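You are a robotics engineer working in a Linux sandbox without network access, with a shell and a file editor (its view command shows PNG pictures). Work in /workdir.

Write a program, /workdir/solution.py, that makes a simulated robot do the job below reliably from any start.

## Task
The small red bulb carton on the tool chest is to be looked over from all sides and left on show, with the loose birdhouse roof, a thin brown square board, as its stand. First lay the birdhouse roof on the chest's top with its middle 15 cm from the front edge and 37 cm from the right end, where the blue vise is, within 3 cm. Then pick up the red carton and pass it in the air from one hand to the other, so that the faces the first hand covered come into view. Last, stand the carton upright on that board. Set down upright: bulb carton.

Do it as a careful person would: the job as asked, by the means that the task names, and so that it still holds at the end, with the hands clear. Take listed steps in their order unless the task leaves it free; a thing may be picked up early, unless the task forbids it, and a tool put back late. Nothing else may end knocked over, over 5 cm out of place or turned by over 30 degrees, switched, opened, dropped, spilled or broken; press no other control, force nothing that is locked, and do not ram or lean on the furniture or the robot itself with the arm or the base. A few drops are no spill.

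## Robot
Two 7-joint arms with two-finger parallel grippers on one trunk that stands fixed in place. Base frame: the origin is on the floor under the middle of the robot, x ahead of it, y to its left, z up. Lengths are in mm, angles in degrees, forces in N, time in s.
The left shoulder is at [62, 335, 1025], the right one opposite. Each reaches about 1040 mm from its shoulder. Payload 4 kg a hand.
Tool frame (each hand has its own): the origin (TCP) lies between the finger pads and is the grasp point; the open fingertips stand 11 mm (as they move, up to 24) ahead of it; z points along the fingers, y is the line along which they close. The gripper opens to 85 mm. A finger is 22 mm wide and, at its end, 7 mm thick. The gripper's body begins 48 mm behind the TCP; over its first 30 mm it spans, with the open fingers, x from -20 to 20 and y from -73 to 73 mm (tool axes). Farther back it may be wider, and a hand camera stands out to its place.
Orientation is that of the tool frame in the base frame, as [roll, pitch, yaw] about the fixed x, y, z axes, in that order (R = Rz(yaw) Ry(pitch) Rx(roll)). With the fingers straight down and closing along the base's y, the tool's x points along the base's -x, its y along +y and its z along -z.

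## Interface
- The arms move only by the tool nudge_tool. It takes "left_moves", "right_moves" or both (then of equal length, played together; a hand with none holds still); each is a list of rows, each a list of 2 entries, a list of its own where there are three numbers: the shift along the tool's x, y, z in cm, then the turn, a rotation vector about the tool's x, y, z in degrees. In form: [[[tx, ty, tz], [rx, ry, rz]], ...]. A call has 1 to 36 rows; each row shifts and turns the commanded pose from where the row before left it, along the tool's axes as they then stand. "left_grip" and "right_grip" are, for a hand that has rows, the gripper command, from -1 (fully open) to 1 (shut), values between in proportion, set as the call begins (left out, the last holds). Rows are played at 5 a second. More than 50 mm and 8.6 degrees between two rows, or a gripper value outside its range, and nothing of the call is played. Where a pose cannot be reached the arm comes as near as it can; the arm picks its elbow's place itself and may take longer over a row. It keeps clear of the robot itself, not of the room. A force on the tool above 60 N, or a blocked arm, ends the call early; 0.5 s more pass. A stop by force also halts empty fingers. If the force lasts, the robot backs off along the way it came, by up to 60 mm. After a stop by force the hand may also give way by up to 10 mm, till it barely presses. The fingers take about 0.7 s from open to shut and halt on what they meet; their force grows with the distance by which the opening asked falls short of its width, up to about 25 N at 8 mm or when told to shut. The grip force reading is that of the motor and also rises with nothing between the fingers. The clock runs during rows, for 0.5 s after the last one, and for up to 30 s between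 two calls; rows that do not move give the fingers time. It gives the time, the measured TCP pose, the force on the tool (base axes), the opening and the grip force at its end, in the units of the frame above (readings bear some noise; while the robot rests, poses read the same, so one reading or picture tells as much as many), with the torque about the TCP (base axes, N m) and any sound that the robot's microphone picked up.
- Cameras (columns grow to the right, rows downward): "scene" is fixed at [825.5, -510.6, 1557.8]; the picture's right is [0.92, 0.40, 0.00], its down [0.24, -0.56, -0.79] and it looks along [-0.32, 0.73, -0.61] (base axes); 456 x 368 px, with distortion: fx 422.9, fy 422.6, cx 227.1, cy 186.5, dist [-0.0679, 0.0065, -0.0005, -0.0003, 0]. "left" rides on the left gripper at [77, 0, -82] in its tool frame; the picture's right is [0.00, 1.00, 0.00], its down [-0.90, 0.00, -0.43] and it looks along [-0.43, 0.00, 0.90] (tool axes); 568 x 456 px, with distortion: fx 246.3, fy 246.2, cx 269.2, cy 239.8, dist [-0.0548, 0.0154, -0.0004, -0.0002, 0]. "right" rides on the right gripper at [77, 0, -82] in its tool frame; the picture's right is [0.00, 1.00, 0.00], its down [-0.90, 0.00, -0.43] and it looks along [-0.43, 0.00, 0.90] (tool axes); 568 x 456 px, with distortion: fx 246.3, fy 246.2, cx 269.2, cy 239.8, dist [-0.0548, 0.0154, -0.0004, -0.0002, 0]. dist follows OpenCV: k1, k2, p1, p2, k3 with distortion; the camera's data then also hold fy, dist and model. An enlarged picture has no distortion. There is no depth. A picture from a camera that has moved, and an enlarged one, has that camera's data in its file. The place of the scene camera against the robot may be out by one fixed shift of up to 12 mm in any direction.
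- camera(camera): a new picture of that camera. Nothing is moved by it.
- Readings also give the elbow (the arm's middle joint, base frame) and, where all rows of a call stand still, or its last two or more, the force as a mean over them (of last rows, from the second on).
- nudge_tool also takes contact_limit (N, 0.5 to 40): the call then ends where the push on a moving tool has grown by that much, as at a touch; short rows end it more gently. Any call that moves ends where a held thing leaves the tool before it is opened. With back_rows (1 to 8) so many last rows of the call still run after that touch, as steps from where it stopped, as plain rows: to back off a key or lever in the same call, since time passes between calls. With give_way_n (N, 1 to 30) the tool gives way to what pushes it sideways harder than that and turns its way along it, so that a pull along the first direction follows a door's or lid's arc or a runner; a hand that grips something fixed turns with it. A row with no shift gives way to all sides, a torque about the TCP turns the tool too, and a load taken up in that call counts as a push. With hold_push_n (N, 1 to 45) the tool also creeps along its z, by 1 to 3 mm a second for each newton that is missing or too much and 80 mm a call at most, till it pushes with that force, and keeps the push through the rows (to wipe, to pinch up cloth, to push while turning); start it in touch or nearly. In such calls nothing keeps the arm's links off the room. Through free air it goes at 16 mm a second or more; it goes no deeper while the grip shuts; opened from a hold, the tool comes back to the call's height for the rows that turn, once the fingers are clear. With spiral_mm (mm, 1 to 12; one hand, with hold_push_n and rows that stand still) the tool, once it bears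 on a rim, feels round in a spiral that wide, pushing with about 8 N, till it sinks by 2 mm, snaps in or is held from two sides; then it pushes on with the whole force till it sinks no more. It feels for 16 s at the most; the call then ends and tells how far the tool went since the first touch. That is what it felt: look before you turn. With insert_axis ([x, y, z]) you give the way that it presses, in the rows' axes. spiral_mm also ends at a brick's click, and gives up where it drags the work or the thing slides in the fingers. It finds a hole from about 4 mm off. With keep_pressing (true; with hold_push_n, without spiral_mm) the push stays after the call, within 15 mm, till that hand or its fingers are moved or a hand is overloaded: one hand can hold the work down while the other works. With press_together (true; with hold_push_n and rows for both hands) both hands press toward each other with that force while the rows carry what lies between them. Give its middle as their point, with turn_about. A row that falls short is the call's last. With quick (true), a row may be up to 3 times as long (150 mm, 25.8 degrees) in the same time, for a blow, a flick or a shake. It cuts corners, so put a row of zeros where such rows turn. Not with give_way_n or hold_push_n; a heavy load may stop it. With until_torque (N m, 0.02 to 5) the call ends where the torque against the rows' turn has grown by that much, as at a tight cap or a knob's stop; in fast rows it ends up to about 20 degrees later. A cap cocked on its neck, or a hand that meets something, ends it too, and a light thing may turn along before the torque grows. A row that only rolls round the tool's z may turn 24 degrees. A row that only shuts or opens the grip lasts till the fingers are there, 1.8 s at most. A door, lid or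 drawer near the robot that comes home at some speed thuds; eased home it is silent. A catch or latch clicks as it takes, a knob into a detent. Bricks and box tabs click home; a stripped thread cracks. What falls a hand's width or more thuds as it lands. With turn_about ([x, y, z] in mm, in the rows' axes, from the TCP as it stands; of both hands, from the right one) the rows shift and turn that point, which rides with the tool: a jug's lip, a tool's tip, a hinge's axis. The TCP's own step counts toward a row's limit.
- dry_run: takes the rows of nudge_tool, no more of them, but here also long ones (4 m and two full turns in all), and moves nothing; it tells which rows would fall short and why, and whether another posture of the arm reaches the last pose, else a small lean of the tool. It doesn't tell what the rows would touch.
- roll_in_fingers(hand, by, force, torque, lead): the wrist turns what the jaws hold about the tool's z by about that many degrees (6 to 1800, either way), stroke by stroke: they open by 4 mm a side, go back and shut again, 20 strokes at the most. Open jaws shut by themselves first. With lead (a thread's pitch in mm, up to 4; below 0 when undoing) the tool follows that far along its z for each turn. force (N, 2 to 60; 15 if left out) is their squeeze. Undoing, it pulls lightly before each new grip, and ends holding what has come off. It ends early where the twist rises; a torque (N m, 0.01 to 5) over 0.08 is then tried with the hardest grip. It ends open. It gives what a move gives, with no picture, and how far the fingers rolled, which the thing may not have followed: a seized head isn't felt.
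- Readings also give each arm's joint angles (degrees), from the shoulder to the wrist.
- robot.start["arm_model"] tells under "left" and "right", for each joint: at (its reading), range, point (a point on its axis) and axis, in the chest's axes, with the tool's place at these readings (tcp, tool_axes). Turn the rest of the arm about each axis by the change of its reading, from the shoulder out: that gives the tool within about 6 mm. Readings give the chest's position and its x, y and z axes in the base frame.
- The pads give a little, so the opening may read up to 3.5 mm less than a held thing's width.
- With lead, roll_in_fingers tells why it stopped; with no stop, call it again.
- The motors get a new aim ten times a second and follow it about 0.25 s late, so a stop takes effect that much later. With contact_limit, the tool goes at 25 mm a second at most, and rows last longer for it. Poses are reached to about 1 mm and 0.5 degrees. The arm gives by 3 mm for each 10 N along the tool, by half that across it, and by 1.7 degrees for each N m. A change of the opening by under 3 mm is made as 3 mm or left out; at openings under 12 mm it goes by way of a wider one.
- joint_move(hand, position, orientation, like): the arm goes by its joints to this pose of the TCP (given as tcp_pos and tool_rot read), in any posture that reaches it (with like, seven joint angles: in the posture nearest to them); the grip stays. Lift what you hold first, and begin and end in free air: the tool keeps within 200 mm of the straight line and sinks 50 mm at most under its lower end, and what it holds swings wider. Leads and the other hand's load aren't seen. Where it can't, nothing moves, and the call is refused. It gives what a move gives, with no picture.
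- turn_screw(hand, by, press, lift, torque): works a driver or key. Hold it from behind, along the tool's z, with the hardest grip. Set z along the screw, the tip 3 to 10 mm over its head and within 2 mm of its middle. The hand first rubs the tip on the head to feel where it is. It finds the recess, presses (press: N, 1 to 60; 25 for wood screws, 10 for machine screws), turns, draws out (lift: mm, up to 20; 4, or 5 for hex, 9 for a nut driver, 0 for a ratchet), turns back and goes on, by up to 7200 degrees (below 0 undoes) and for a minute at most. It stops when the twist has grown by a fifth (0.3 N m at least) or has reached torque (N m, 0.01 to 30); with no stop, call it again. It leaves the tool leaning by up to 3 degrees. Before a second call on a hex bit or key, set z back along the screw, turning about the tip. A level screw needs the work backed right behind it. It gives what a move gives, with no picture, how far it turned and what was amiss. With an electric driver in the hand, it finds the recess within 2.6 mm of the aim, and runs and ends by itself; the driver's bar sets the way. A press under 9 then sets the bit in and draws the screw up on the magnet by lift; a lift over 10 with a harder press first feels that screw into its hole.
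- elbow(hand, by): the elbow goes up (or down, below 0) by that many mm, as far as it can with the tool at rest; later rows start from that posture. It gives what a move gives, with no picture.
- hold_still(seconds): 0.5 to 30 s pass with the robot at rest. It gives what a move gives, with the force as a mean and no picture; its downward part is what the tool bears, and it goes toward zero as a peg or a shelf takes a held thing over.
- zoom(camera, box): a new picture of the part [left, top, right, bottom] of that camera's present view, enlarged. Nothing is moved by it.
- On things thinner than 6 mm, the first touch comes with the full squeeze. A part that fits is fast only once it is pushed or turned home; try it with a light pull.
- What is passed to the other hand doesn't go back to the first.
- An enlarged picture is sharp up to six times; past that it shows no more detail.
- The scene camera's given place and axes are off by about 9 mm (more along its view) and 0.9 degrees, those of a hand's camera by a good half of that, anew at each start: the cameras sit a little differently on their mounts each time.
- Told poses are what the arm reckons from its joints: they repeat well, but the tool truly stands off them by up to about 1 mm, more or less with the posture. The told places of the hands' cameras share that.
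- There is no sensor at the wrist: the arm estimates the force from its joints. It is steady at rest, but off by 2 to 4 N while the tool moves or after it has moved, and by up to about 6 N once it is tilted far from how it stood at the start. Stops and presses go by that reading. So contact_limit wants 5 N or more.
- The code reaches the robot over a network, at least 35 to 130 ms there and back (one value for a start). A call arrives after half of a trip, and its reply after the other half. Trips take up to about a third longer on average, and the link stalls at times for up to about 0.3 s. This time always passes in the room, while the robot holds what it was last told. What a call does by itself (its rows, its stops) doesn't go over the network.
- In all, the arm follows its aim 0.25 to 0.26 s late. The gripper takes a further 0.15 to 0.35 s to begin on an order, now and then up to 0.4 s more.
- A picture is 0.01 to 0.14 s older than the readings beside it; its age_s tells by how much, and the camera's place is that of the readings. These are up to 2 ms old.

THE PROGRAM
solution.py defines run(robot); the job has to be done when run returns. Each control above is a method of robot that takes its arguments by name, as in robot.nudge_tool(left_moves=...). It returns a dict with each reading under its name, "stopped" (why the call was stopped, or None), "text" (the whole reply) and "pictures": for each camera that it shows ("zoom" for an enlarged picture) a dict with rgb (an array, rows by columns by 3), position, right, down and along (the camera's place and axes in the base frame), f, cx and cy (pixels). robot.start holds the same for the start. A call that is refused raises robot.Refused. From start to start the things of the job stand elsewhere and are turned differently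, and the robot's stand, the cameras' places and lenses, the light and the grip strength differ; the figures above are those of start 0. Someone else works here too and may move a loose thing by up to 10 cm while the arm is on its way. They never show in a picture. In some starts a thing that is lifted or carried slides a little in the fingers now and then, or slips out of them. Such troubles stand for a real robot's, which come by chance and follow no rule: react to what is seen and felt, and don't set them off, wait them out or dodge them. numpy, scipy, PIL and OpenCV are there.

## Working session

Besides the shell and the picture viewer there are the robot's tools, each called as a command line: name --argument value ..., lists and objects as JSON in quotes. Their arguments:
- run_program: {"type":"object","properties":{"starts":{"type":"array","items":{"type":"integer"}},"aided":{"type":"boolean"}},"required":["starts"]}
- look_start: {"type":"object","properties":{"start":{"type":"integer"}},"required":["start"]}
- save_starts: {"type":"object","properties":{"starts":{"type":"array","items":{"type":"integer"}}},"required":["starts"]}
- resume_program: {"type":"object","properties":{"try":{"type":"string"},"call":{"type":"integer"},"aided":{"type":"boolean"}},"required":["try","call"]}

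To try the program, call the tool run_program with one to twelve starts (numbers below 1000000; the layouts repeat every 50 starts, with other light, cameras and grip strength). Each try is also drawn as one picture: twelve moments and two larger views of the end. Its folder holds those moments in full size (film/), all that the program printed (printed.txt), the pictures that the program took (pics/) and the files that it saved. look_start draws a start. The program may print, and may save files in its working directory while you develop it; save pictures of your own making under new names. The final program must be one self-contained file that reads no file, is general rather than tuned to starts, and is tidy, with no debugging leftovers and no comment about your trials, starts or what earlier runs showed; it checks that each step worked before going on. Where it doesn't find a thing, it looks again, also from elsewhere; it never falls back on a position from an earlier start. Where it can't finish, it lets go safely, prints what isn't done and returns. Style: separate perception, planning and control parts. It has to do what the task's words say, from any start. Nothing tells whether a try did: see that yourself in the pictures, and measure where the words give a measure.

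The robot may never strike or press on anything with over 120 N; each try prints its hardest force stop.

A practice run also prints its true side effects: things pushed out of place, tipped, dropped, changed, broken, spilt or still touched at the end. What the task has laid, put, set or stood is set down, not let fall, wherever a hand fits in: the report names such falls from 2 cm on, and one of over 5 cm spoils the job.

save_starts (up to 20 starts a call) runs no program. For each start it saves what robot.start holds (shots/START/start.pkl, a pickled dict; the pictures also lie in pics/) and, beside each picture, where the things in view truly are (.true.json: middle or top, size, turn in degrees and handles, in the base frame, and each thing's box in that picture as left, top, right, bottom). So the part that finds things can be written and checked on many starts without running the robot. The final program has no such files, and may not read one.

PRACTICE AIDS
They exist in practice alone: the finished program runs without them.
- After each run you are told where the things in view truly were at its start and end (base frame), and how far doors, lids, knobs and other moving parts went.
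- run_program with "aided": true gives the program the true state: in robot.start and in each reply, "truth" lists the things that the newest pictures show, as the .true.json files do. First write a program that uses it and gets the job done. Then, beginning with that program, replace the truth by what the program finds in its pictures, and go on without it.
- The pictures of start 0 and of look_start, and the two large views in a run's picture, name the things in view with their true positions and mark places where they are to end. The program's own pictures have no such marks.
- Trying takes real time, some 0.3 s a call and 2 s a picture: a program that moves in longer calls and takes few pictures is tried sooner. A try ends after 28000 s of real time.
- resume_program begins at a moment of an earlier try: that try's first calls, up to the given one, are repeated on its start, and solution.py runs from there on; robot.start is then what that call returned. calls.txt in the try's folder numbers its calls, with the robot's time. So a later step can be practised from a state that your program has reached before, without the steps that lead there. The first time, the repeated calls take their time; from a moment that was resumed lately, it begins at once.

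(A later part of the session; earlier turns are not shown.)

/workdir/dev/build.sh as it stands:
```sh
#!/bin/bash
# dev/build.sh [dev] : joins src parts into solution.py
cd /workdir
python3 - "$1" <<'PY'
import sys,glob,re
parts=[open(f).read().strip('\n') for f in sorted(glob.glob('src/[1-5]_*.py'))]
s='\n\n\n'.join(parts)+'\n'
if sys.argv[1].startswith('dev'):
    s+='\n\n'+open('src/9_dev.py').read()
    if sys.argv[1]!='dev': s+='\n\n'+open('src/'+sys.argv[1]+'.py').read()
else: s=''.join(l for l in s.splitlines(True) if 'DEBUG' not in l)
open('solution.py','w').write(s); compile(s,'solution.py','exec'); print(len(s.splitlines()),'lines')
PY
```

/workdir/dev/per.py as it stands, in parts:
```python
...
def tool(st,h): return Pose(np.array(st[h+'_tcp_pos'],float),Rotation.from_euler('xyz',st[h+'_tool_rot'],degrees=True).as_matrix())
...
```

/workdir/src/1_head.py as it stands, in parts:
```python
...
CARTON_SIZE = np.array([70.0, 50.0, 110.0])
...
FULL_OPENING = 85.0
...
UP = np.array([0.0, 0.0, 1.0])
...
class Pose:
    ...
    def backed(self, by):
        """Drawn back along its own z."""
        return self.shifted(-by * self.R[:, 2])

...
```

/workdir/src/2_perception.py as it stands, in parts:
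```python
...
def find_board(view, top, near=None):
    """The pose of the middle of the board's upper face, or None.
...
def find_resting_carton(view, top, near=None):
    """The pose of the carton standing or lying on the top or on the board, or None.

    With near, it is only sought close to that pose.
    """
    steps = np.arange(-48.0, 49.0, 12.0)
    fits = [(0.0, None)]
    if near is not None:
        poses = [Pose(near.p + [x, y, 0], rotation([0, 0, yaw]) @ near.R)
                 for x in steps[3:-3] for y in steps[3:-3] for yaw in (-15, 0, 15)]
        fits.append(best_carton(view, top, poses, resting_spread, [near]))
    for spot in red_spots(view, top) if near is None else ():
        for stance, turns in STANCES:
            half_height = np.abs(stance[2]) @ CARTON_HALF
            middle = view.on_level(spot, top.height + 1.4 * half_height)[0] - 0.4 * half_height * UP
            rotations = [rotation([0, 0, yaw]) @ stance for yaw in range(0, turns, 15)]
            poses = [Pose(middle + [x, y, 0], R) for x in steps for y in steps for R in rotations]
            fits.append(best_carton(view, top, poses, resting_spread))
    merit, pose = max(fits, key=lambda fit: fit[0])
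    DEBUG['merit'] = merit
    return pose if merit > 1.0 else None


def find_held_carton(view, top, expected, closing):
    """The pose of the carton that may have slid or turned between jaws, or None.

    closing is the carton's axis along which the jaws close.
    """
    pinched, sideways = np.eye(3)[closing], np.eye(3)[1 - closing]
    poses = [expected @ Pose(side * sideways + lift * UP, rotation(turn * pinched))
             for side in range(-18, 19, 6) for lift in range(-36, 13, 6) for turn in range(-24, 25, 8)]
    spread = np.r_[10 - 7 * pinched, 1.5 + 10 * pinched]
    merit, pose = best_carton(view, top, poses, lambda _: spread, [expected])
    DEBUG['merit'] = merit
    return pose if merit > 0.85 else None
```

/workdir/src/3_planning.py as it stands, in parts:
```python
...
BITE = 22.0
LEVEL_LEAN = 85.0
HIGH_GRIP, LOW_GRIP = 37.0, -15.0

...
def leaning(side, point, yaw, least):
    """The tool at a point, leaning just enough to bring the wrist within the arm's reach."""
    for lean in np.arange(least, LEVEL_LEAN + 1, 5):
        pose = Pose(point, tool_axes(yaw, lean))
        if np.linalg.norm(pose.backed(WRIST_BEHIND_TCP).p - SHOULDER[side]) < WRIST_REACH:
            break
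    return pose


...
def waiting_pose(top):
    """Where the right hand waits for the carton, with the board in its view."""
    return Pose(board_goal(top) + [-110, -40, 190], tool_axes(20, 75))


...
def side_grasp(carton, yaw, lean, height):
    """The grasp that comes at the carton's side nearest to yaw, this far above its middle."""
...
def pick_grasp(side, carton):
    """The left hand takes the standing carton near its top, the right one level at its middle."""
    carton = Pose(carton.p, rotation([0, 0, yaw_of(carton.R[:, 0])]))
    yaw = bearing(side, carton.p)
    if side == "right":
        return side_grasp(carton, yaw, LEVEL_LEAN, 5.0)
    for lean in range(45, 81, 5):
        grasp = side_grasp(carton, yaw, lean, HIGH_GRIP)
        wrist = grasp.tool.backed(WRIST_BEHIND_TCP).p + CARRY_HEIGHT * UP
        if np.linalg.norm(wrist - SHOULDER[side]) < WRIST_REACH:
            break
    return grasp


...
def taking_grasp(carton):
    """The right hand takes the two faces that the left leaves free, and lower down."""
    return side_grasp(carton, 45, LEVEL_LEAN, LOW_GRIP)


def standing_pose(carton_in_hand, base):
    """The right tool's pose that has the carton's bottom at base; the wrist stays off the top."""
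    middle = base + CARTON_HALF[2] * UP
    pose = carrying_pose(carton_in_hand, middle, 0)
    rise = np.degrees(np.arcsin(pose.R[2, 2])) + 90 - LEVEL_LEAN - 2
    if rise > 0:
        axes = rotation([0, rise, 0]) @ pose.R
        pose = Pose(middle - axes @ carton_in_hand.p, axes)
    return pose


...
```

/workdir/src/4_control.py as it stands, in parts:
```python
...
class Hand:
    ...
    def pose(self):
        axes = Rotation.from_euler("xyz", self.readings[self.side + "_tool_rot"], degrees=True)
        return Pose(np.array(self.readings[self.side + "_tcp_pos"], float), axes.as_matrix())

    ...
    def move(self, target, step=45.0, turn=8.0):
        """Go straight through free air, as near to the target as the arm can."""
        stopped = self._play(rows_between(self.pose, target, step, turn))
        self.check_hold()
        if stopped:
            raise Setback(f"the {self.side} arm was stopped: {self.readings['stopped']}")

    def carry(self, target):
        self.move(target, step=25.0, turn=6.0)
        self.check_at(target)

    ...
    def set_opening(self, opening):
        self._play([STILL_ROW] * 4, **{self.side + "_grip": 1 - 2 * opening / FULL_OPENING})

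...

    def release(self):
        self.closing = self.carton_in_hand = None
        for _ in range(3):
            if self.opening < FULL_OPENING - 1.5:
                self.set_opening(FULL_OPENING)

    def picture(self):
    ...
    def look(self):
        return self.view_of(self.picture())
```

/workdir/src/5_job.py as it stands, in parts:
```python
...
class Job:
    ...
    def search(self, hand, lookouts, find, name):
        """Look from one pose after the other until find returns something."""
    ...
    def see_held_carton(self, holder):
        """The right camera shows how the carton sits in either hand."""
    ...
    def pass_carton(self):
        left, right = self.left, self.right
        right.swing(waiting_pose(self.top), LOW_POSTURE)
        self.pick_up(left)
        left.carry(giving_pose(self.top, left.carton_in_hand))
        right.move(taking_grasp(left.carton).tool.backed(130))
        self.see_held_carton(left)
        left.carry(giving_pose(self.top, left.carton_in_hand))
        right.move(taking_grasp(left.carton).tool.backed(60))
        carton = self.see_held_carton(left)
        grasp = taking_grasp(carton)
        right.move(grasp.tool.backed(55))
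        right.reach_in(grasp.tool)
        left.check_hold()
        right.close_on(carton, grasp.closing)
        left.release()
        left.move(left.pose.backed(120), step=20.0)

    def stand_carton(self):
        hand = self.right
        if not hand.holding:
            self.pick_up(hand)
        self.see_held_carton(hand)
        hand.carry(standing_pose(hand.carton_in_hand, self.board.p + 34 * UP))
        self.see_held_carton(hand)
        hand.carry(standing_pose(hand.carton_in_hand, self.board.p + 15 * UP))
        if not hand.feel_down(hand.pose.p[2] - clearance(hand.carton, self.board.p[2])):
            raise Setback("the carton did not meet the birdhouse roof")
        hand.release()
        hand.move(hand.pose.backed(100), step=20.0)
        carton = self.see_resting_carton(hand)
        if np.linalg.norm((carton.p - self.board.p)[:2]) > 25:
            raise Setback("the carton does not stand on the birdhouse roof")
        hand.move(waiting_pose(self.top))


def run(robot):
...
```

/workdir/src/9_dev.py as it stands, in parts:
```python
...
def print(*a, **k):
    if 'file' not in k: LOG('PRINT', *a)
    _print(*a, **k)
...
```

```bash
cd /workdir; cut -c1-175 runs/009_start1/log.txt
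```

```text
[  0    0.0]    TRUTH birdhouse roof [814.0, 28.0, 935.0] 42.0 0
[  0    0.0]    TRUTH bulb box [822.0, 289.0, 985.0] 12.0 0
[  1    7.6] joint l 0  [ 650.1  379.8 1229.8] yaw 3 lean 55 op 85.3 0.1 F [-1.2 -1.4 -1.7] j [ 14   3  22  94 -11  29  12]   
[  2    8.4] nudge l 1  [ 650.1  380.7 1229.7] yaw 3 lean 55 op 85.3 0.0 F [-1.  -1.1 -1.3] j [ 13   3  22  94 -12  29  12]   
[  4    9.4]   > find_mount [ 6.6 -1.3  2.9] [-0.   0.1 -0.1] {} 0.0s
[  5   19.0] joint r 0  [ 649.9  -80.  1229.6] yaw 14 lean 55 op 85.3 0.0 F [ 2.  -1.   1.8] j [ 31  11   3  84  21  33 -26]   
[  6   19.8] nudge r 1  [ 650.   -79.9 1230.4] yaw 14 lean 55 op 85.3 0.0 F [ 1.3 -1.   0.4] j [ 31  11   3  85  22  32 -27]   
[  8   20.8]   > find_mount [ 4.1  1.3 -5.9] [ 0.  -0.   0.1] {} 0.0s
[  9   21.6] nudge r 1  [ 650.1  -79.9 1230.3] yaw 14 lean 55 op 85.3 0.1 F [ 1.3 -1.1  0.2] j [ 31  11   3  85  22  32 -27]   
[ 12   23.9] nudge r 3  [ 539.6  -79.9 1230.2] yaw 14 lean 55 op 85.3 0.0 F [ 2.1 -1.1  3.3] j [ 39  -2   1  99  36  36 -45]   
[ 14   24.9]   > find_top_height 929.3 {} 0.1s
[ 15   27.1] nudge r 7  [ 560.3 -380.  1219.2] yaw 0 lean 25 op 85.3 0.0 F [ 0.6 -1.3  2.1] j [ 14   9  28  71 -10  77  13]   
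[ 17   28.1]   > find_top [ 621.6 -465.8  929.3] yaw 0.36 goal [769.2 -84.9 940.3] vs mark [-0.8 -4.9] {} 0.1s
[ 18   31.3] nudge r 9  [ 599.1  -17.8 1230.6] yaw 15 lean 40 op 85.3 0.0 F [ 1.4 -0.6  2.3] j [ 47  17  15  67   9  59 -21]   
[ 20   32.3]   > find_board [815.3  32.8 940.3] err [ 1.3  4.8 -0.7] yaw 0.0 tilt 0.0/0 {'board': 0.92} 0.2s
[ 21   35.1] nudge r 6  [ 728.7    8.2 1040.3] yaw 18 lean 35 op 85.3 0.1 F [ 1.7 -1.8  1.2] j [ 34  39   9  62   0  45 -10]   
[ 23   36.1]   > find_board [816.6  30.2 940.3] err [ 2.6  2.2 -0.7] yaw 0.0 tilt 0.0/0 {'board': 0.9} 0.2s
[ 24   37.7] nudge r 3  [818.4  30.9 974.8] yaw 18 lean 35 op 85.3 0.1 F [ 2.6 -1.   0.6] j [30 57  8 38 -2 51 -8]   
[ 25   40.3] nudge r 11 {'contact_limit': 6.0} [818.8  30.9 956.5] yaw 18 lean 35 op 85.3 0.5 F [ 1.6 -0.5  3.8] j [30 57  8 41 -2 47 -9] STOP stopped in row 10 (right hand): 
[ 26   43.0] nudge r 11 {'hold_push_n': 8.0} [772.6 -81.5 956.4] yaw 18 lean 36 op 85.7 1.0 F [1.8 3.8 9.3] j [21 43  3 71 -3 31  1]   
[ 26   43.0]    TRUTH birdhouse roof [768.0, -84.0, 935.0] 42.0 0
[ 27   43.8] nudge r 1  [771.4 -84.6 987. ] yaw 18 lean 35 op 85.3 0.1 F [ 2.8 -2.  -0.2] j [21 41  3 68 -3 36  1]   
[ 27   43.8]    TRUTH birdhouse roof [768.0, -85.0, 935.0] 42.0 0
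[ 28   45.6] nudge r 3  [ 683.3 -105.5 1041.6] yaw 14 lean 35 op 85.3 0.1 F [ 1.6 -1.9  1.1] j [27 27  9 83  1 36 -8]   
[ 30   46.7]   > find_board [770.3 -82.6 940.3] err [ 2.3  2.4 -0.7] yaw 0.0 tilt 0.0/0 {'board': 0.89} 0.2s
[ 31   51.0] joint r 0  [ 659.2 -124.4 1130.5] yaw 20 lean 75 op 85.3 0.1 F [4.7 0.4 2. ] j [ 24  15   8 120   7 -30  -8]   
[ 32   52.7] nudge l 2  [ 596.8  364.1 1228.6] yaw 2 lean 40 op 85.3 0.0 F [-0.7  0.8 -1.6] j [15  3 21 84 -5 54  6]   
[ 34   53.7]   > find_resting_carton [823.4 287.6 986.6] err [ 1.4 -1.4  1.6] yaw -1.7 tilt 0.0/0 {'merit': 1.05} 1.2s
[ 35   57.3] nudge l 5  [ 747.1  274.1 1158.7] yaw 10 lean 45 op 85.3 0.0 F [-0.4  0.2 -2. ] j [ 25  24  23  73   5  42 -21]   
[ 37   58.4]   > find_resting_carton [823.  289.  986.1] err [ 1.  -0.   1.1] yaw -0.8 tilt 0.1/0 {'merit': 1.48} 1.3s
[ 38   61.2] nudge l 1  [ 748.3  273.2 1117.1] yaw 11 lean 45 op 85.3 0.0 F [-1.1 -0.8 -1. ] j [ 27  26  24  78   7  35 -24]   
[ 39   62.9] nudge l 2  [ 767.7  277.9 1064.1] yaw 11 lean 45 op 85.3 0.1 F [ 1.   0.5 -0.4] j [ 25  30  24  81   6  28 -24]   
[ 41   63.9]   > find_resting_carton [822.7 288.8 985.2] err [ 0.7 -0.2  0.2] yaw -0.3 tilt 0.2/0 {'merit': 1.47} 1.3s
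[ 42   66.0] nudge l 1  [ 772.4  277.8 1061.5] yaw 11 lean 45 op 85.3 0.1 F [-0.5  0.4 -0.5] j [ 24  31  23  80   5  28 -24]   
[ 43   68.9] nudge l 6 {'contact_limit': 12.0} [ 810.1  286.8 1021.9] yaw 12 lean 45 op 85.3 0.1 F [-1.1 -0.8 -0.1] j [ 21  38  22  77   4  24 -24]   
[ 44   70.8] nudge l 4 {'left_grip': np.float64(-0.27)} [ 810.1  286.7 1022. ] yaw 12 lean 45 op 54.4 0.1 F [-1.3 -0.5 -1.1] j [ 22  38  22  76   4  25 -24]   
[ 45   72.5] nudge l 4 {'left_grip': np.float64(-0.05)} [ 810.1  286.7 1022.2] yaw 12 lean 45 op 49.3 16.0 F [-1.  -0.7 -0.6] j [ 22  38  22  76   4  25 -24]   
[ 46   73.5] nudge l 2  [ 810.   285.9 1067.3] yaw 12 lean 45 op 49.3 16.7 F [-0.3 -1.2 -2.4] j [ 20  35  21  71   3  32 -22]   
[ 46   73.5]    TRUTH bulb box [822.0, 288.0, 1030.0] 12.0 1
[ 47   76.2] nudge l 10  [ 789.4  145.4 1065.5] yaw -45 lean 46 op 49.3 16.6 F [-2.8  1.8 -2. ] j [-12  43 -32  62  -9  42  44]   
[ 47   76.2]    TRUTH bulb box [798.0, 137.0, 1028.0] -45.0 0
[ 48   77.7] nudge r 5  [ 703.7   43.2 1024.3] yaw 45 lean 85 op 85.3 0.0 F [ 1.1 -2.1  3.6] j [ 20  45   0 105  30 -58 -14]   
[ 48   77.7]    TRUTH bulb box [798.0, 136.0, 1029.0] -45.0 0
[ 49   78.8]    TRUTH bulb box [798.0, 137.0, 1028.0] -45.0 0
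[ 50   78.8]   > find_held_carton [ 797.6  139.  1030.3] err [-0.4  2.   2.3] yaw 0.2 tilt 0.2/0 {'merit': 1.2} 0.2s
[ 51   79.7] nudge l 1  [ 789.5  141.7 1065. ] yaw -45 lean 45 op 49.3 16.1 F [-2.3  1.7 -1.2] j [-11  43 -31  62  -9  43  44]   
[ 51   79.7]    TRUTH bulb box [798.0, 133.0, 1028.0] -45.0 0
[ 52   81.4] nudge r 2  [ 752.7   89.9 1020.3] yaw 45 lean 85 op 85.3 0.0 F [ 0.3 -0.1  2.9] j [ 22  50  -2  92  29 -50 -17]   
[ 52   81.4]    TRUTH bulb box [798.0, 132.0, 1028.0] -45.0 0
[ 54   82.4]   > find_held_carton [ 798.7  135.2 1028.6] err [0.7 3.2 0.6] yaw 0.4 tilt 0.8/0 {'merit': 1.22} 0.1s
[ 55   83.5] nudge r 1  [ 758.7   93.6 1019.5] yaw 45 lean 84 op 85.3 0.0 F [ 1.2 -0.6  1.5] j [ 22  50  -2  90  30 -48 -18]   
[ 56   86.2] nudge r 6 {'contact_limit': 12.0} [ 795.1  133.2 1012.5] yaw 45 lean 84 op 85.3 0.1 F [ 0.9 -0.6  2.7] j [ 24  56  -3  78  32 -41 -21]   
[ 57   87.9] nudge r 4 {'right_grip': np.float64(-0.74)} [ 795.8  133.1 1013.2] yaw 45 lean 84 op 74.2 0.1 F [ 0.7 -0.3  2.3] j [ 23  56  -3  78  32 -41 -21]   
[ 58   89.7] nudge r 4 {'right_grip': np.float64(-0.52)} [ 795.7  132.1 1013.1] yaw 45 lean 84 op 69.8 16.9 F [ 2.  -2.5  2.7] j [ 24  56  -3  78  32 -41 -21]   
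[ 58   89.7]    TRUTH bulb box [797.0, 133.0, 1028.0] -45.0 0
[ 59   91.6] nudge l 4 {'left_grip': -1.0} [ 789.5  141.3 1065. ] yaw -45 lean 45 op 85.3 0.1 F [-1.7 -0.7 -1.1] j [-11  43 -31  61  -9  44  44]   
[ 59   91.6]    TRUTH bulb box [797.0, 134.0, 1027.0] -45.0 0
[ 60   93.5] nudge l 7  [ 729.6  201.9 1149.1] yaw -45 lean 45 op 85.3 0.1 F [-2.3 -1.  -1.6] j [-22  33 -35  65 -13  52  47]   
[ 60   93.5]    TRUTH bulb box [798.0, 134.0, 1027.0] -45.0 0
[ 61   94.6]    TRUTH bulb box [797.0, 134.0, 1027.0] -45.0 0
[ 62   94.6]   > find_held_carton [ 798.5  137.  1027.6] err [1.5 3.  0.6] yaw 0.5 tilt 1.0/0 {'merit': 1.13} 0.1s
[ 63   97.9] nudge r 9  [ 766.7  -83.  1014.9] yaw 0 lean 85 op 68.8 13.0 F [ 0.3 -0.4 -0.5] j [ 42  47  16 103 -37 -53   8]   
[ 63   97.9]    TRUTH bulb box [769.0, -83.0, 1030.0] -90.0 1
[ 64   98.9]    TRUTH bulb box [769.0, -83.0, 1029.0] -90.0 1
[ 65   98.9]   > find_held_carton [ 770.6  -81.6 1029.3] err [1.6 1.4 0.3] yaw 0.6 tilt 0.3/1 {'merit': 1.13} 0.2s
[ 66   99.9] nudge r 1  [765.8 -84.  994.9] yaw -0 lean 85 op 68.8 12.9 F [ 2.8 -1.7  2.2] j [ 42  50  16 103 -37 -55   7]   
[ 66   99.9]    TRUTH bulb box [768.0, -84.0, 1010.0] -90.0 1
[ 67  101.7] nudge r 9 {'contact_limit': 6.0} [766.1 -84.  986. ] yaw -0 lean 85 op 68.8 13.2 F [ 2.8 -1.2  3.9] j [ 42  51  15 103 -37 -55   6] STOP stopped in row 6 (right h
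[ 67  101.7]    TRUTH bulb box [769.0, -84.0, 1001.0] -90.0 0
[ 68  102.9] nudge r 6 {'contact_limit': 6.0} [766.3 -84.1 985.5] yaw -0 lean 84 op 68.8 13.1 F [ 2.5 -1.7  4.8] j [ 42  51  15 103 -37 -55   6] STOP stopped in row 4 (right h
[ 68  102.9]    TRUTH bulb box [769.0, -84.0, 1000.0] -90.0 0
[ 69  104.7] nudge r 4 {'right_grip': -1.0} [766.2 -84.3 985.9] yaw -0 lean 84 op 85.3 0.1 F [ 1.8 -1.2  5. ] j [ 42  51  16 103 -38 -55   7]   
[ 69  104.7]    TRUTH bulb box [769.0, -87.0, 996.0] -88.0 0
[ 70  106.4] nudge r 6  [666.4 -83.4 994.6] yaw -1 lean 85 op 85.3 0.0 F [ 3.6 -0.7  2.1] j [ 50  45  14 118 -43 -66   4]   
[ 70  106.4]    TRUTH birdhouse roof [747.0, -83.0, 935.0] 42.0 0
[ 70  106.4]    TRUTH bulb box [749.0, -86.0, 996.0] -87.0 0
[ 72  107.5]   > find_resting_carton [749.7 -83.  997. ] err [0.7 3.  1. ] yaw -0.2 tilt 0.1/0 {'merit': 1.34} 1.7s
[ 73  110.8] nudge r 4  [ 659.2 -125.6 1130.4] yaw 20 lean 75 op 85.3 0.0 F [2.6 0.1 0.9] j [ 15  15  -4 119   3 -30  -2]   
[ 73  110.8] PRINT Done: the carton stands on the birdhouse roof.
```

```bash
cd /workdir; ls runs/009_start1/film; python3 -c "
from PIL import Image
import glob
f=sorted(glob.glob('runs/009_start1/film/*.png'))
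a=[Image.open(x) for x in f[-3:]]; print(a[0].size)
W=a[0].size
im=Image.new('RGB',(1500,600))
for i,x in enumerate(a): im.paste(x.crop((int(W[0]*.25),int(W[1]*.45),int(W[0]*.85),W[1])).resize((500,370),Image.LANCZOS),(500*i,0))
im.crop((0,0,1500,370)).save('pics/t.png')"
```

```text
00_0s.png
01_19s.png
02_25s.png
03_38s.png
04_51s.png
05_57s.png
06_69s.png
07_76s.png
08_88s.png
09_99s.png
10_105s.png
11_111s.png
(640, 400)
```

View /workdir/pics/t.png

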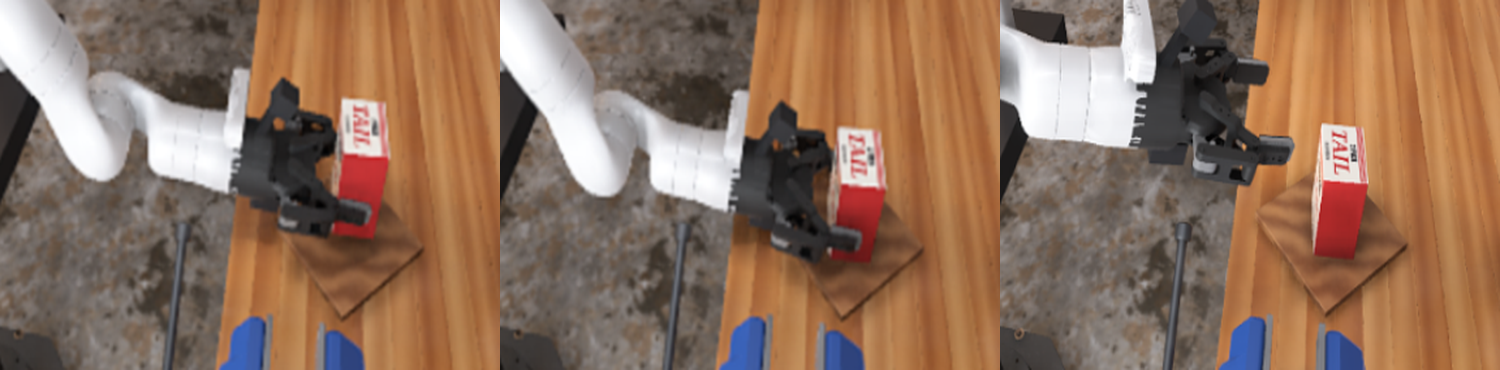

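```bash
cd /workdir
python3 - <<'EOF'
import re
def sub(p,a,b):
    s=open(p).read(); assert s.count(a)==1,(p,a,s.count(a)); open(p,'w').write(s.replace(a,b))
P='/workdir/src/3_planning.py'
sub(P,"LEVEL_LEAN = 85.0\nHIGH_GRIP, LOW_GRIP = 37.0, -15.0","LOW_LEAN, MOST_LEAN = 78.0, 82.0\nHIGH_GRIP, LOW_GRIP = 37.0, -8.0")
sub(P,"np.arange(least, LEVEL_LEAN + 1, 5)","np.arange(least, MOST_LEAN, 5)")
sub(P,"side_grasp(carton, yaw, LEVEL_LEAN, 5.0)","side_grasp(carton, yaw, LOW_LEAN, 0.0)")
sub(P,"side_grasp(carton, 45, LEVEL_LEAN, LOW_GRIP)","side_grasp(carton, 45, LOW_LEAN, LOW_GRIP)")
sub(P,"np.degrees(np.arcsin(pose.R[2, 2])) + 90 - LEVEL_LEAN - 2","np.degrees(np.arccos(-pose.R[2, 2])) - MOST_LEAN")
P='/workdir/src/2_perception.py'
sub(P,"return pose if merit > 1.0 else None","return pose if merit > 0.85 else None")
P='/workdir/src/4_control.py'
sub(P,'''    def release(self):
        self.closing = self.carton_in_hand = None
        for _ in range(3):
            if self.opening < FULL_OPENING - 1.5:
                self.set_opening(FULL_OPENING)
''','''    def release(self, opening=FULL_OPENING):
        self.closing = self.carton_in_hand = None
        for _ in range(3):
            if self.opening < opening - 2:
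                self.set_opening(opening)
''')
sub(P,"1 - 2 * opening / FULL_OPENING})","float(1 - 2 * opening / FULL_OPENING)})")
P='/workdir/src/5_job.py'
sub(P,'''        left.release()
        left.move(left.pose.backed(120), step=20.0)
''','''        left.release(CARTON_SIZE[left.closing] + 14)
        left.move(left.pose.backed(120), step=20.0)
        left.release()
''')
sub(P,'''        right.move(taking_grasp(left.carton).tool.backed(130))
''','''        find_board(right.look(), self.top, self.board)
        right.move(taking_grasp(left.carton).tool.backed(130))
''')
sub(P,'''        self.see_held_carton(hand)
        hand.carry(standing_pose(hand.carton_in_hand, self.board.p + 15 * UP))
''','''        self.see_held_carton(hand)
        find_board(hand.look(), self.top, self.board)
        hand.carry(standing_pose(hand.carton_in_hand, self.board.p + 15 * UP))
''')
sub(P,'''        hand.move(waiting_pose(self.top))
''','''        hand.move(waiting_pose(self.top))
        find_board(hand.look(), self.top, self.board)
''')
EOF
cat > dev/sum.py <<'EOF'
import sys,glob,re
# dev/sum.py RUN [pattern]: condensed logs
for d in sorted(glob.glob(f'/workdir/runs/{sys.argv[1]}_start*'),key=lambda d:int(d.split('start')[1])):
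    L=open(d+'/log.txt').read().splitlines()
    print('==',d.split('/')[-1],L[-1][:12])
    pat=sys.argv[2] if len(sys.argv)>2 else r'PRINT (?!Done)|REFUSED|OUT-OF|THUD|None|Error|held thing'
    for l in L:
        if re.search(pat,l): print(re.sub(r'\s+',' ',l)[:int(sys.argv[3]) if len(sys.argv)>3 else 170])
EOF
dev/build.sh dev
```

```text
1151 lines
```

run_program --starts '[1,2,4,6,17,27]' --aided true

```text
start 1: the program ran to its end; ended at 114 s after 79 calls; force stops 0; side effects: none; picture: runs/010_start1/film.png
truly, at the start (base frame, mm): birdhouse roof middle [814.0, 28.0, 935.0], turned 42.0 degrees; tool chest top top [855.0, 530.0, 930.0], turned -90.0 degrees; bulb box middle [822.0, 289.0, 985.0], turned 12.0 degrees; bench vise screw middle [590.0, -305.0, 1003.0], turned to 3780.0 degrees (shut 0.0, open 7200.0); bench vise jaw middle [697.0, -330.0, 1009.0], slid to 42.0 (shut 0.0, open 80.0)
truly, at the end (base frame, mm): birdhouse roof middle [766.0, -85.0, 935.0], turned 42.0 degrees; tool chest top top [855.0, 530.0, 930.0], turned -90.0 degrees; bulb box middle [768.0, -86.0, 996.0], turned -90.0 degrees; bench vise screw middle [590.0, -305.0, 1003.0], turned to 3780.0 degrees (shut 0.0, open 7200.0); bench vise jaw middle [697.0, -330.0, 1009.0], slid to 42.0 (shut 0.0, open 80.0); marker middle [990.0, -132.0, 1000.0], turned -58.0 degrees; pencil middle [990.0, -108.0, 1000.0], turned -33.0 degrees; pen cup middle [1002.0, -120.0, 980.0], turned 0.0 degrees; marker middle [1014.0, -132.0, 1000.0], turned -46.0 degrees; marker middle [1014.0, -108.0, 1000.0], turned -87.0 degrees; yard tool battery middle [988.0, -345.0, 1074.0], turned 0.0 degrees; top wide chest drawer middle [803.0, 403.0, 810.0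], slid to 0.0 (shut 0.0, open 340.0); big battery charger middle [988.0, -345.0, 975.0], turned 0.0 degrees
truly, parts that move: bench vise screw turns from 0 (shut) to 7200 (open) degrees: 3780 at the start, 3780 to 3780 on the way, 3780 at the end; bench vise jaw slides from 0 (shut) to 80 (open) mm: 42 at the start, 42 to 42 on the way, 42 at the end; tool chest key turns from 0 (shut) to 90 (open) degrees: -0 at the start, -0 to -0 on the way, -0 at the end; top wide chest drawer slides from 0 (shut) to 340 (open) mm: 0 at the start, 0 to 0 on the way, 0 at the end; fourth wide chest drawer slides from 0 (shut) to 340 (open) mm: 0 at the start, 0 to 0 on the way, 0 at the end; power station switch turns from 0 (shut) to 50 (open) degrees: 50 at the start, 50 to 50 on the way, 50 at the end
Done: the carton stands on the birdhouse roof.

start 2: the program ran to its end; ended at 128 s after 86 calls; force stops 0; side effects: none; picture: runs/010_start2/film.png
truly, at the start (base frame, mm): birdhouse roof middle [706.0, 119.0, 935.0], turned -16.0 degrees; tool chest top top [805.0, 480.0, 930.0], turned -90.0 degrees; bulb box middle [951.0, 419.0, 985.0], turned 150.0 degrees; bench vise screw middle [540.0, -355.0, 1003.0], turned to 3780.0 degrees (shut 0.0, open 7200.0); bench vise jaw middle [647.0, -380.0, 1009.0], slid to 42.0 (shut 0.0, open 80.0); tool chest key middle [582.0, 350.0, 879.0], turned to -0.0 degrees (shut 0.0, open 90.0)
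truly, at the end (base frame, mm): birdhouse roof middle [725.0, -134.0, 935.0], turned -4.0 degrees; tool chest top top [805.0, 480.0, 930.0], turned -90.0 degrees; bulb box middle [726.0, -135.0, 996.0], turned 90.0 degrees; bench vise screw middle [540.0, -355.0, 1003.0], turned to 3780.0 degrees (shut 0.0, open 7200.0); bench vise jaw middle [647.0, -380.0, 1009.0], slid to 42.0 (shut 0.0, open 80.0); top wide chest drawer middle [753.0, 353.0, 810.0], slid to 0.0 (shut 0.0, open 340.0); marker middle [973.0, -96.0, 1000.0], turned -38.0 degrees; yard tool battery middle [938.0, -395.0, 1074.0], turned 0.0 degrees; pencil middle [973.0, -72.0, 1000.0], turned -61.0 degrees; marker middle [997.0, -96.0, 1000.0], turned -58.0 degrees; pen cup middle [985.0, -84.0, 980.0], turned 0.0 degrees; marker middle [997.0, -72.0, 1000.0], turned -49.0 degrees; big battery charger middle [938.0, -395.0, 975.0], turned 0.0 degrees; fourth wide chest drawer middle [753.0, 353.0, 736.0], slid to 0.0 (shut 0.0, open 340.0)
truly, parts that move: bench vise screw turns from 0 (shut) to 7200 (open) degrees: 3780 at the start, 3780 to 3780 on the way, 3780 at the end; bench vise jaw slides from 0 (shut) to 80 (open) mm: 42 at the start, 42 to 42 on the way, 42 at the end; tool chest key turns from 0 (shut) to 90 (open) degrees: -0 at the start, -0 to -0 on the way, -0 at the end; top wide chest drawer slides from 0 (shut) to 340 (open) mm: 0 at the start, 0 to 0 on the way, 0 at the end; fourth wide chest drawer slides from 0 (shut) to 340 (open) mm: 0 at the start, 0 to 0 on the way, 0 at the end; power station switch turns from 0 (shut) to 50 (open) degrees: 50 at the start, 50 to 50 on the way, 50 at the end
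Done: the carton stands on the birdhouse roof.

start 4: the program ran to its end; ended at 121 s after 79 calls; force stops 0; side effects: none; picture: runs/010_start4/film.png
truly, at the start (base frame, mm): birdhouse roof middle [734.0, 149.0, 935.0], turned -32.0 degrees; tool chest top top [805.0, 530.0, 930.0], turned -90.0 degrees; bulb box middle [789.0, 466.0, 985.0], turned 14.0 degrees; bench vise screw middle [540.0, -305.0, 1003.0], turned to 3780.0 degrees (shut 0.0, open 7200.0); tool chest key middle [582.0, 400.0, 879.0], turned to -0.0 degrees (shut 0.0, open 90.0); bench vise jaw middle [647.0, -330.0, 1009.0], slid to 42.0 (shut 0.0, open 80.0)
truly, at the end (base frame, mm): birdhouse roof middle [724.0, -83.0, 935.0], turned -28.0 degrees; tool chest top top [805.0, 530.0, 930.0], turned -90.0 degrees; bulb box middle [721.0, -85.0, 996.0], turned -90.0 degrees; bench vise screw middle [540.0, -305.0, 1003.0], turned to 3780.0 degrees (shut 0.0, open 7200.0); bench vise jaw middle [647.0, -330.0, 1009.0], slid to 42.0 (shut 0.0, open 80.0); marker middle [903.0, -132.0, 1000.0], turned -38.0 degrees; pencil middle [903.0, -108.0, 1000.0], turned -36.0 degrees; marker middle [927.0, -132.0, 1000.0], turned -36.0 degrees; marker middle [927.0, -108.0, 1000.0], turned -25.0 degrees; pen cup middle [915.0, -120.0, 980.0], turned 0.0 degrees; yard tool battery middle [938.0, -345.0, 1074.0], turned 0.0 degrees; top wide chest drawer middle [753.0, 403.0, 810.0], slid to 0.0 (shut 0.0, open 340.0); big battery charger middle [938.0, -345.0, 975.0], turned 0.0 degrees
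truly, parts that move: bench vise screw turns from 0 (shut) to 7200 (open) degrees: 3780 at the start, 3780 to 3780 on the way, 3780 at the end; tool chest key turns from 0 (shut) to 90 (open) degrees: -0 at the start, -0 to -0 on the way, -0 at the end; bench vise jaw slides from 0 (shut) to 80 (open) mm: 42 at the start, 42 to 42 on the way, 42 at the end; top wide chest drawer slides from 0 (shut) to 340 (open) mm: 0 at the start, 0 to 0 on the way, 0 at the end; fourth wide chest drawer slides from 0 (shut) to 340 (open) mm: 0 at the start, 0 to 0 on the way, 0 at the end; power station switch turns from 0 (shut) to 50 (open) degrees: 50 at the start, 50 to 50 on the way, 50 at the end
Done: the carton stands on the birdhouse roof.

start 6: the program ran to its end; ended at 111 s after 78 calls; force stops 0; side effects: none; picture: runs/010_start6/film.png
truly, at the start (base frame, mm): birdhouse roof middle [636.0, -44.0, 935.0], turned -9.0 degrees; bulb box middle [813.0, 364.0, 985.0], turned 89.0 degrees; bench vise screw middle [540.0, -305.0, 1003.0], turned to 3780.0 degrees (shut 0.0, open 7200.0); bench vise jaw middle [647.0, -330.0, 1009.0], slid to 42.0 (shut 0.0, open 80.0); tool chest key middle [582.0, 400.0, 879.0], turned to -0.0 degrees (shut 0.0, open 90.0)
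truly, at the end (base frame, mm): birdhouse roof middle [716.0, -87.0, 935.0], turned -5.0 degrees; tool chest top top [805.0, 530.0, 930.0], turned -90.0 degrees; bulb box middle [717.0, -90.0, 996.0], turned 0.0 degrees; bench vise screw middle [540.0, -305.0, 1003.0], turned to 3780.0 degrees (shut 0.0, open 7200.0); bench vise jaw middle [647.0, -330.0, 1009.0], slid to 42.0 (shut 0.0, open 80.0); marker middle [973.0, -173.0, 1000.0], turned -40.0 degrees; pencil middle [973.0, -149.0, 1000.0], turned -41.0 degrees; yard tool battery middle [938.0, -345.0, 1074.0], turned 0.0 degrees; pen cup middle [985.0, -161.0, 980.0], turned 0.0 degrees; marker middle [997.0, -149.0, 1000.0], turned -35.0 degrees; marker middle [997.0, -173.0, 1000.0], turned -46.0 degrees; top wide chest drawer middle [753.0, 403.0, 810.0], slid to 0.0 (shut 0.0, open 340.0); big battery charger middle [938.0, -345.0, 975.0], turned 0.0 degrees
truly, parts that move: bench vise screw turns from 0 (shut) to 7200 (open) degrees: 3780 at the start, 3780 to 3780 on the way, 3780 at the end; bench vise jaw slides from 0 (shut) to 80 (open) mm: 42 at the start, 42 to 42 on the way, 42 at the end; tool chest key turns from 0 (shut) to 90 (open) degrees: -0 at the start, -0 to -0 on the way, -0 at the end; top wide chest drawer slides from 0 (shut) to 340 (open) mm: 0 at the start, 0 to 0 on the way, 0 at the end; fourth wide chest drawer slides from 0 (shut) to 340 (open) mm: 0 at the start, 0 to 0 on the way, 0 at the end; power station switch turns from 0 (shut) to 50 (open) degrees: 50 at the start, 50 to 50 on the way, 50 at the end
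Done: the carton stands on the birdhouse roof.

start 17: the program ran to its end; ended at 160 s after 108 calls; force stops 0; side effects: none; picture: runs/010_start17/film.png
truly, at the start (base frame, mm): birdhouse roof middle [671.0, -3.0, 935.0], turned 153.0 degrees; tool chest top top [805.0, 530.0, 930.0], turned -90.0 degrees; bulb box middle [972.0, 409.0, 985.0], turned -157.0 degrees; bench vise screw middle [540.0, -305.0, 1003.0], turned to 3780.0 degrees (shut 0.0, open 7200.0); bench vise jaw middle [647.0, -330.0, 1009.0], slid to 42.0 (shut 0.0, open 80.0); tool chest key middle [582.0, 400.0, 879.0], turned to -0.0 degrees (shut 0.0, open 90.0)
truly, at the end (base frame, mm): birdhouse roof middle [720.0, -85.0, 935.0], turned 154.0 degrees; tool chest top top [805.0, 530.0, 930.0], turned -90.0 degrees; bulb box middle [719.0, -82.0, 996.0], turned 89.0 degrees; bench vise screw middle [540.0, -305.0, 1003.0], turned to 3780.0 degrees (shut 0.0, open 7200.0); bench vise jaw middle [647.0, -330.0, 1009.0], slid to 42.0 (shut 0.0, open 80.0); top wide chest drawer middle [753.0, 403.0, 810.0], slid to 0.0 (shut 0.0, open 340.0); marker middle [973.0, -46.0, 1000.0], turned -34.0 degrees; yard tool battery middle [938.0, -345.0, 1074.0], turned 0.0 degrees; pencil middle [973.0, -22.0, 1000.0], turned -32.0 degrees; marker middle [997.0, -46.0, 1000.0], turned -85.0 degrees; pen cup middle [985.0, -34.0, 980.0], turned 0.0 degrees; marker middle [997.0, -22.0, 1000.0], turned -22.0 degrees; big battery charger middle [938.0, -345.0, 975.0], turned 0.0 degrees
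truly, parts that move: bench vise screw turns from 0 (shut) to 7200 (open) degrees: 3780 at the start, 3780 to 3780 on the way, 3780 at the end; bench vise jaw slides from 0 (shut) to 80 (open) mm: 42 at the start, 42 to 42 on the way, 42 at the end; tool chest key turns from 0 (shut) to 90 (open) degrees: -0 at the start, -0 to -0 on the way, -0 at the end; top wide chest drawer slides from 0 (shut) to 340 (open) mm: 0 at the start, 0 to 0 on the way, 0 at the end; fourth wide chest drawer slides from 0 (shut) to 340 (open) mm: 0 at the start, 0 to 0 on the way, 0 at the end; power station switch turns from 0 (shut) to 50 (open) degrees: 50 at the start, 50 to 50 on the way, 50 at the end
Trying again, as the carton did not meet the birdhouse roof.
Done: the carton stands on the birdhouse roof.

start 27: the program ran to its end; ended at 113 s after 78 calls; force stops 0; side effects: none; picture: runs/010_start27/film.png
truly, at the start (base frame, mm): birdhouse roof middle [786.0, -53.0, 935.0], turned -15.0 degrees; tool chest top top [805.0, 530.0, 930.0], turned -90.0 degrees; bulb box middle [621.0, 225.0, 985.0], turned 84.0 degrees; bench vise screw middle [540.0, -305.0, 1003.0], turned to 3780.0 degrees (shut 0.0, open 7200.0); bench vise jaw middle [647.0, -330.0, 1009.0], slid to 42.0 (shut 0.0, open 80.0)
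truly, at the end (base frame, mm): birdhouse roof middle [724.0, -83.0, 935.0], turned -18.0 degrees; tool chest top top [805.0, 530.0, 930.0], turned -90.0 degrees; bulb box middle [724.0, -86.0, 996.0], turned 0.0 degrees; bench vise screw middle [540.0, -305.0, 1003.0], turned to 3780.0 degrees (shut 0.0, open 7200.0); bench vise jaw middle [647.0, -330.0, 1009.0], slid to 42.0 (shut 0.0, open 80.0); marker middle [973.0, -96.0, 1000.0], turned -34.0 degrees; pencil middle [973.0, -72.0, 1000.0], turned -15.0 degrees; yard tool battery middle [938.0, -345.0, 1074.0], turned 0.0 degrees; top wide chest drawer middle [753.0, 403.0, 810.0], slid to 0.0 (shut 0.0, open 340.0); pen cup middle [985.0, -84.0, 980.0], turned 0.0 degrees; marker middle [997.0, -96.0, 1000.0], turned -66.0 degrees; marker middle [997.0, -72.0, 1000.0], turned -39.0 degrees; big battery charger middle [938.0, -345.0, 975.0], turned 0.0 degrees
truly, parts that move: bench vise screw turns from 0 (shut) to 7200 (open) degrees: 3780 at the start, 3780 to 3780 on the way, 3780 at the end; bench vise jaw slides from 0 (shut) to 80 (open) mm: 42 at the start, 42 to 42 on the way, 42 at the end; tool chest key turns from 0 (shut) to 90 (open) degrees: -0 at the start, -0 to -0 on the way, -0 at the end; top wide chest drawer slides from 0 (shut) to 340 (open) mm: 0 at the start, 0 to 0 on the way, 0 at the end; fourth wide chest drawer slides from 0 (shut) to 340 (open) mm: 0 at the start, 0 to 0 on the way, 0 at the end; third wide chest drawer slides from 0 (shut) to 340 (open) mm: 0 at the start, 0 to 0 on the way, 0 at the end; power station switch turns from 0 (shut) to 50 (open) degrees: 50 at the start, 50 to 50 on the way, 50 at the end
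Done: the carton stands on the birdhouse roof.
```

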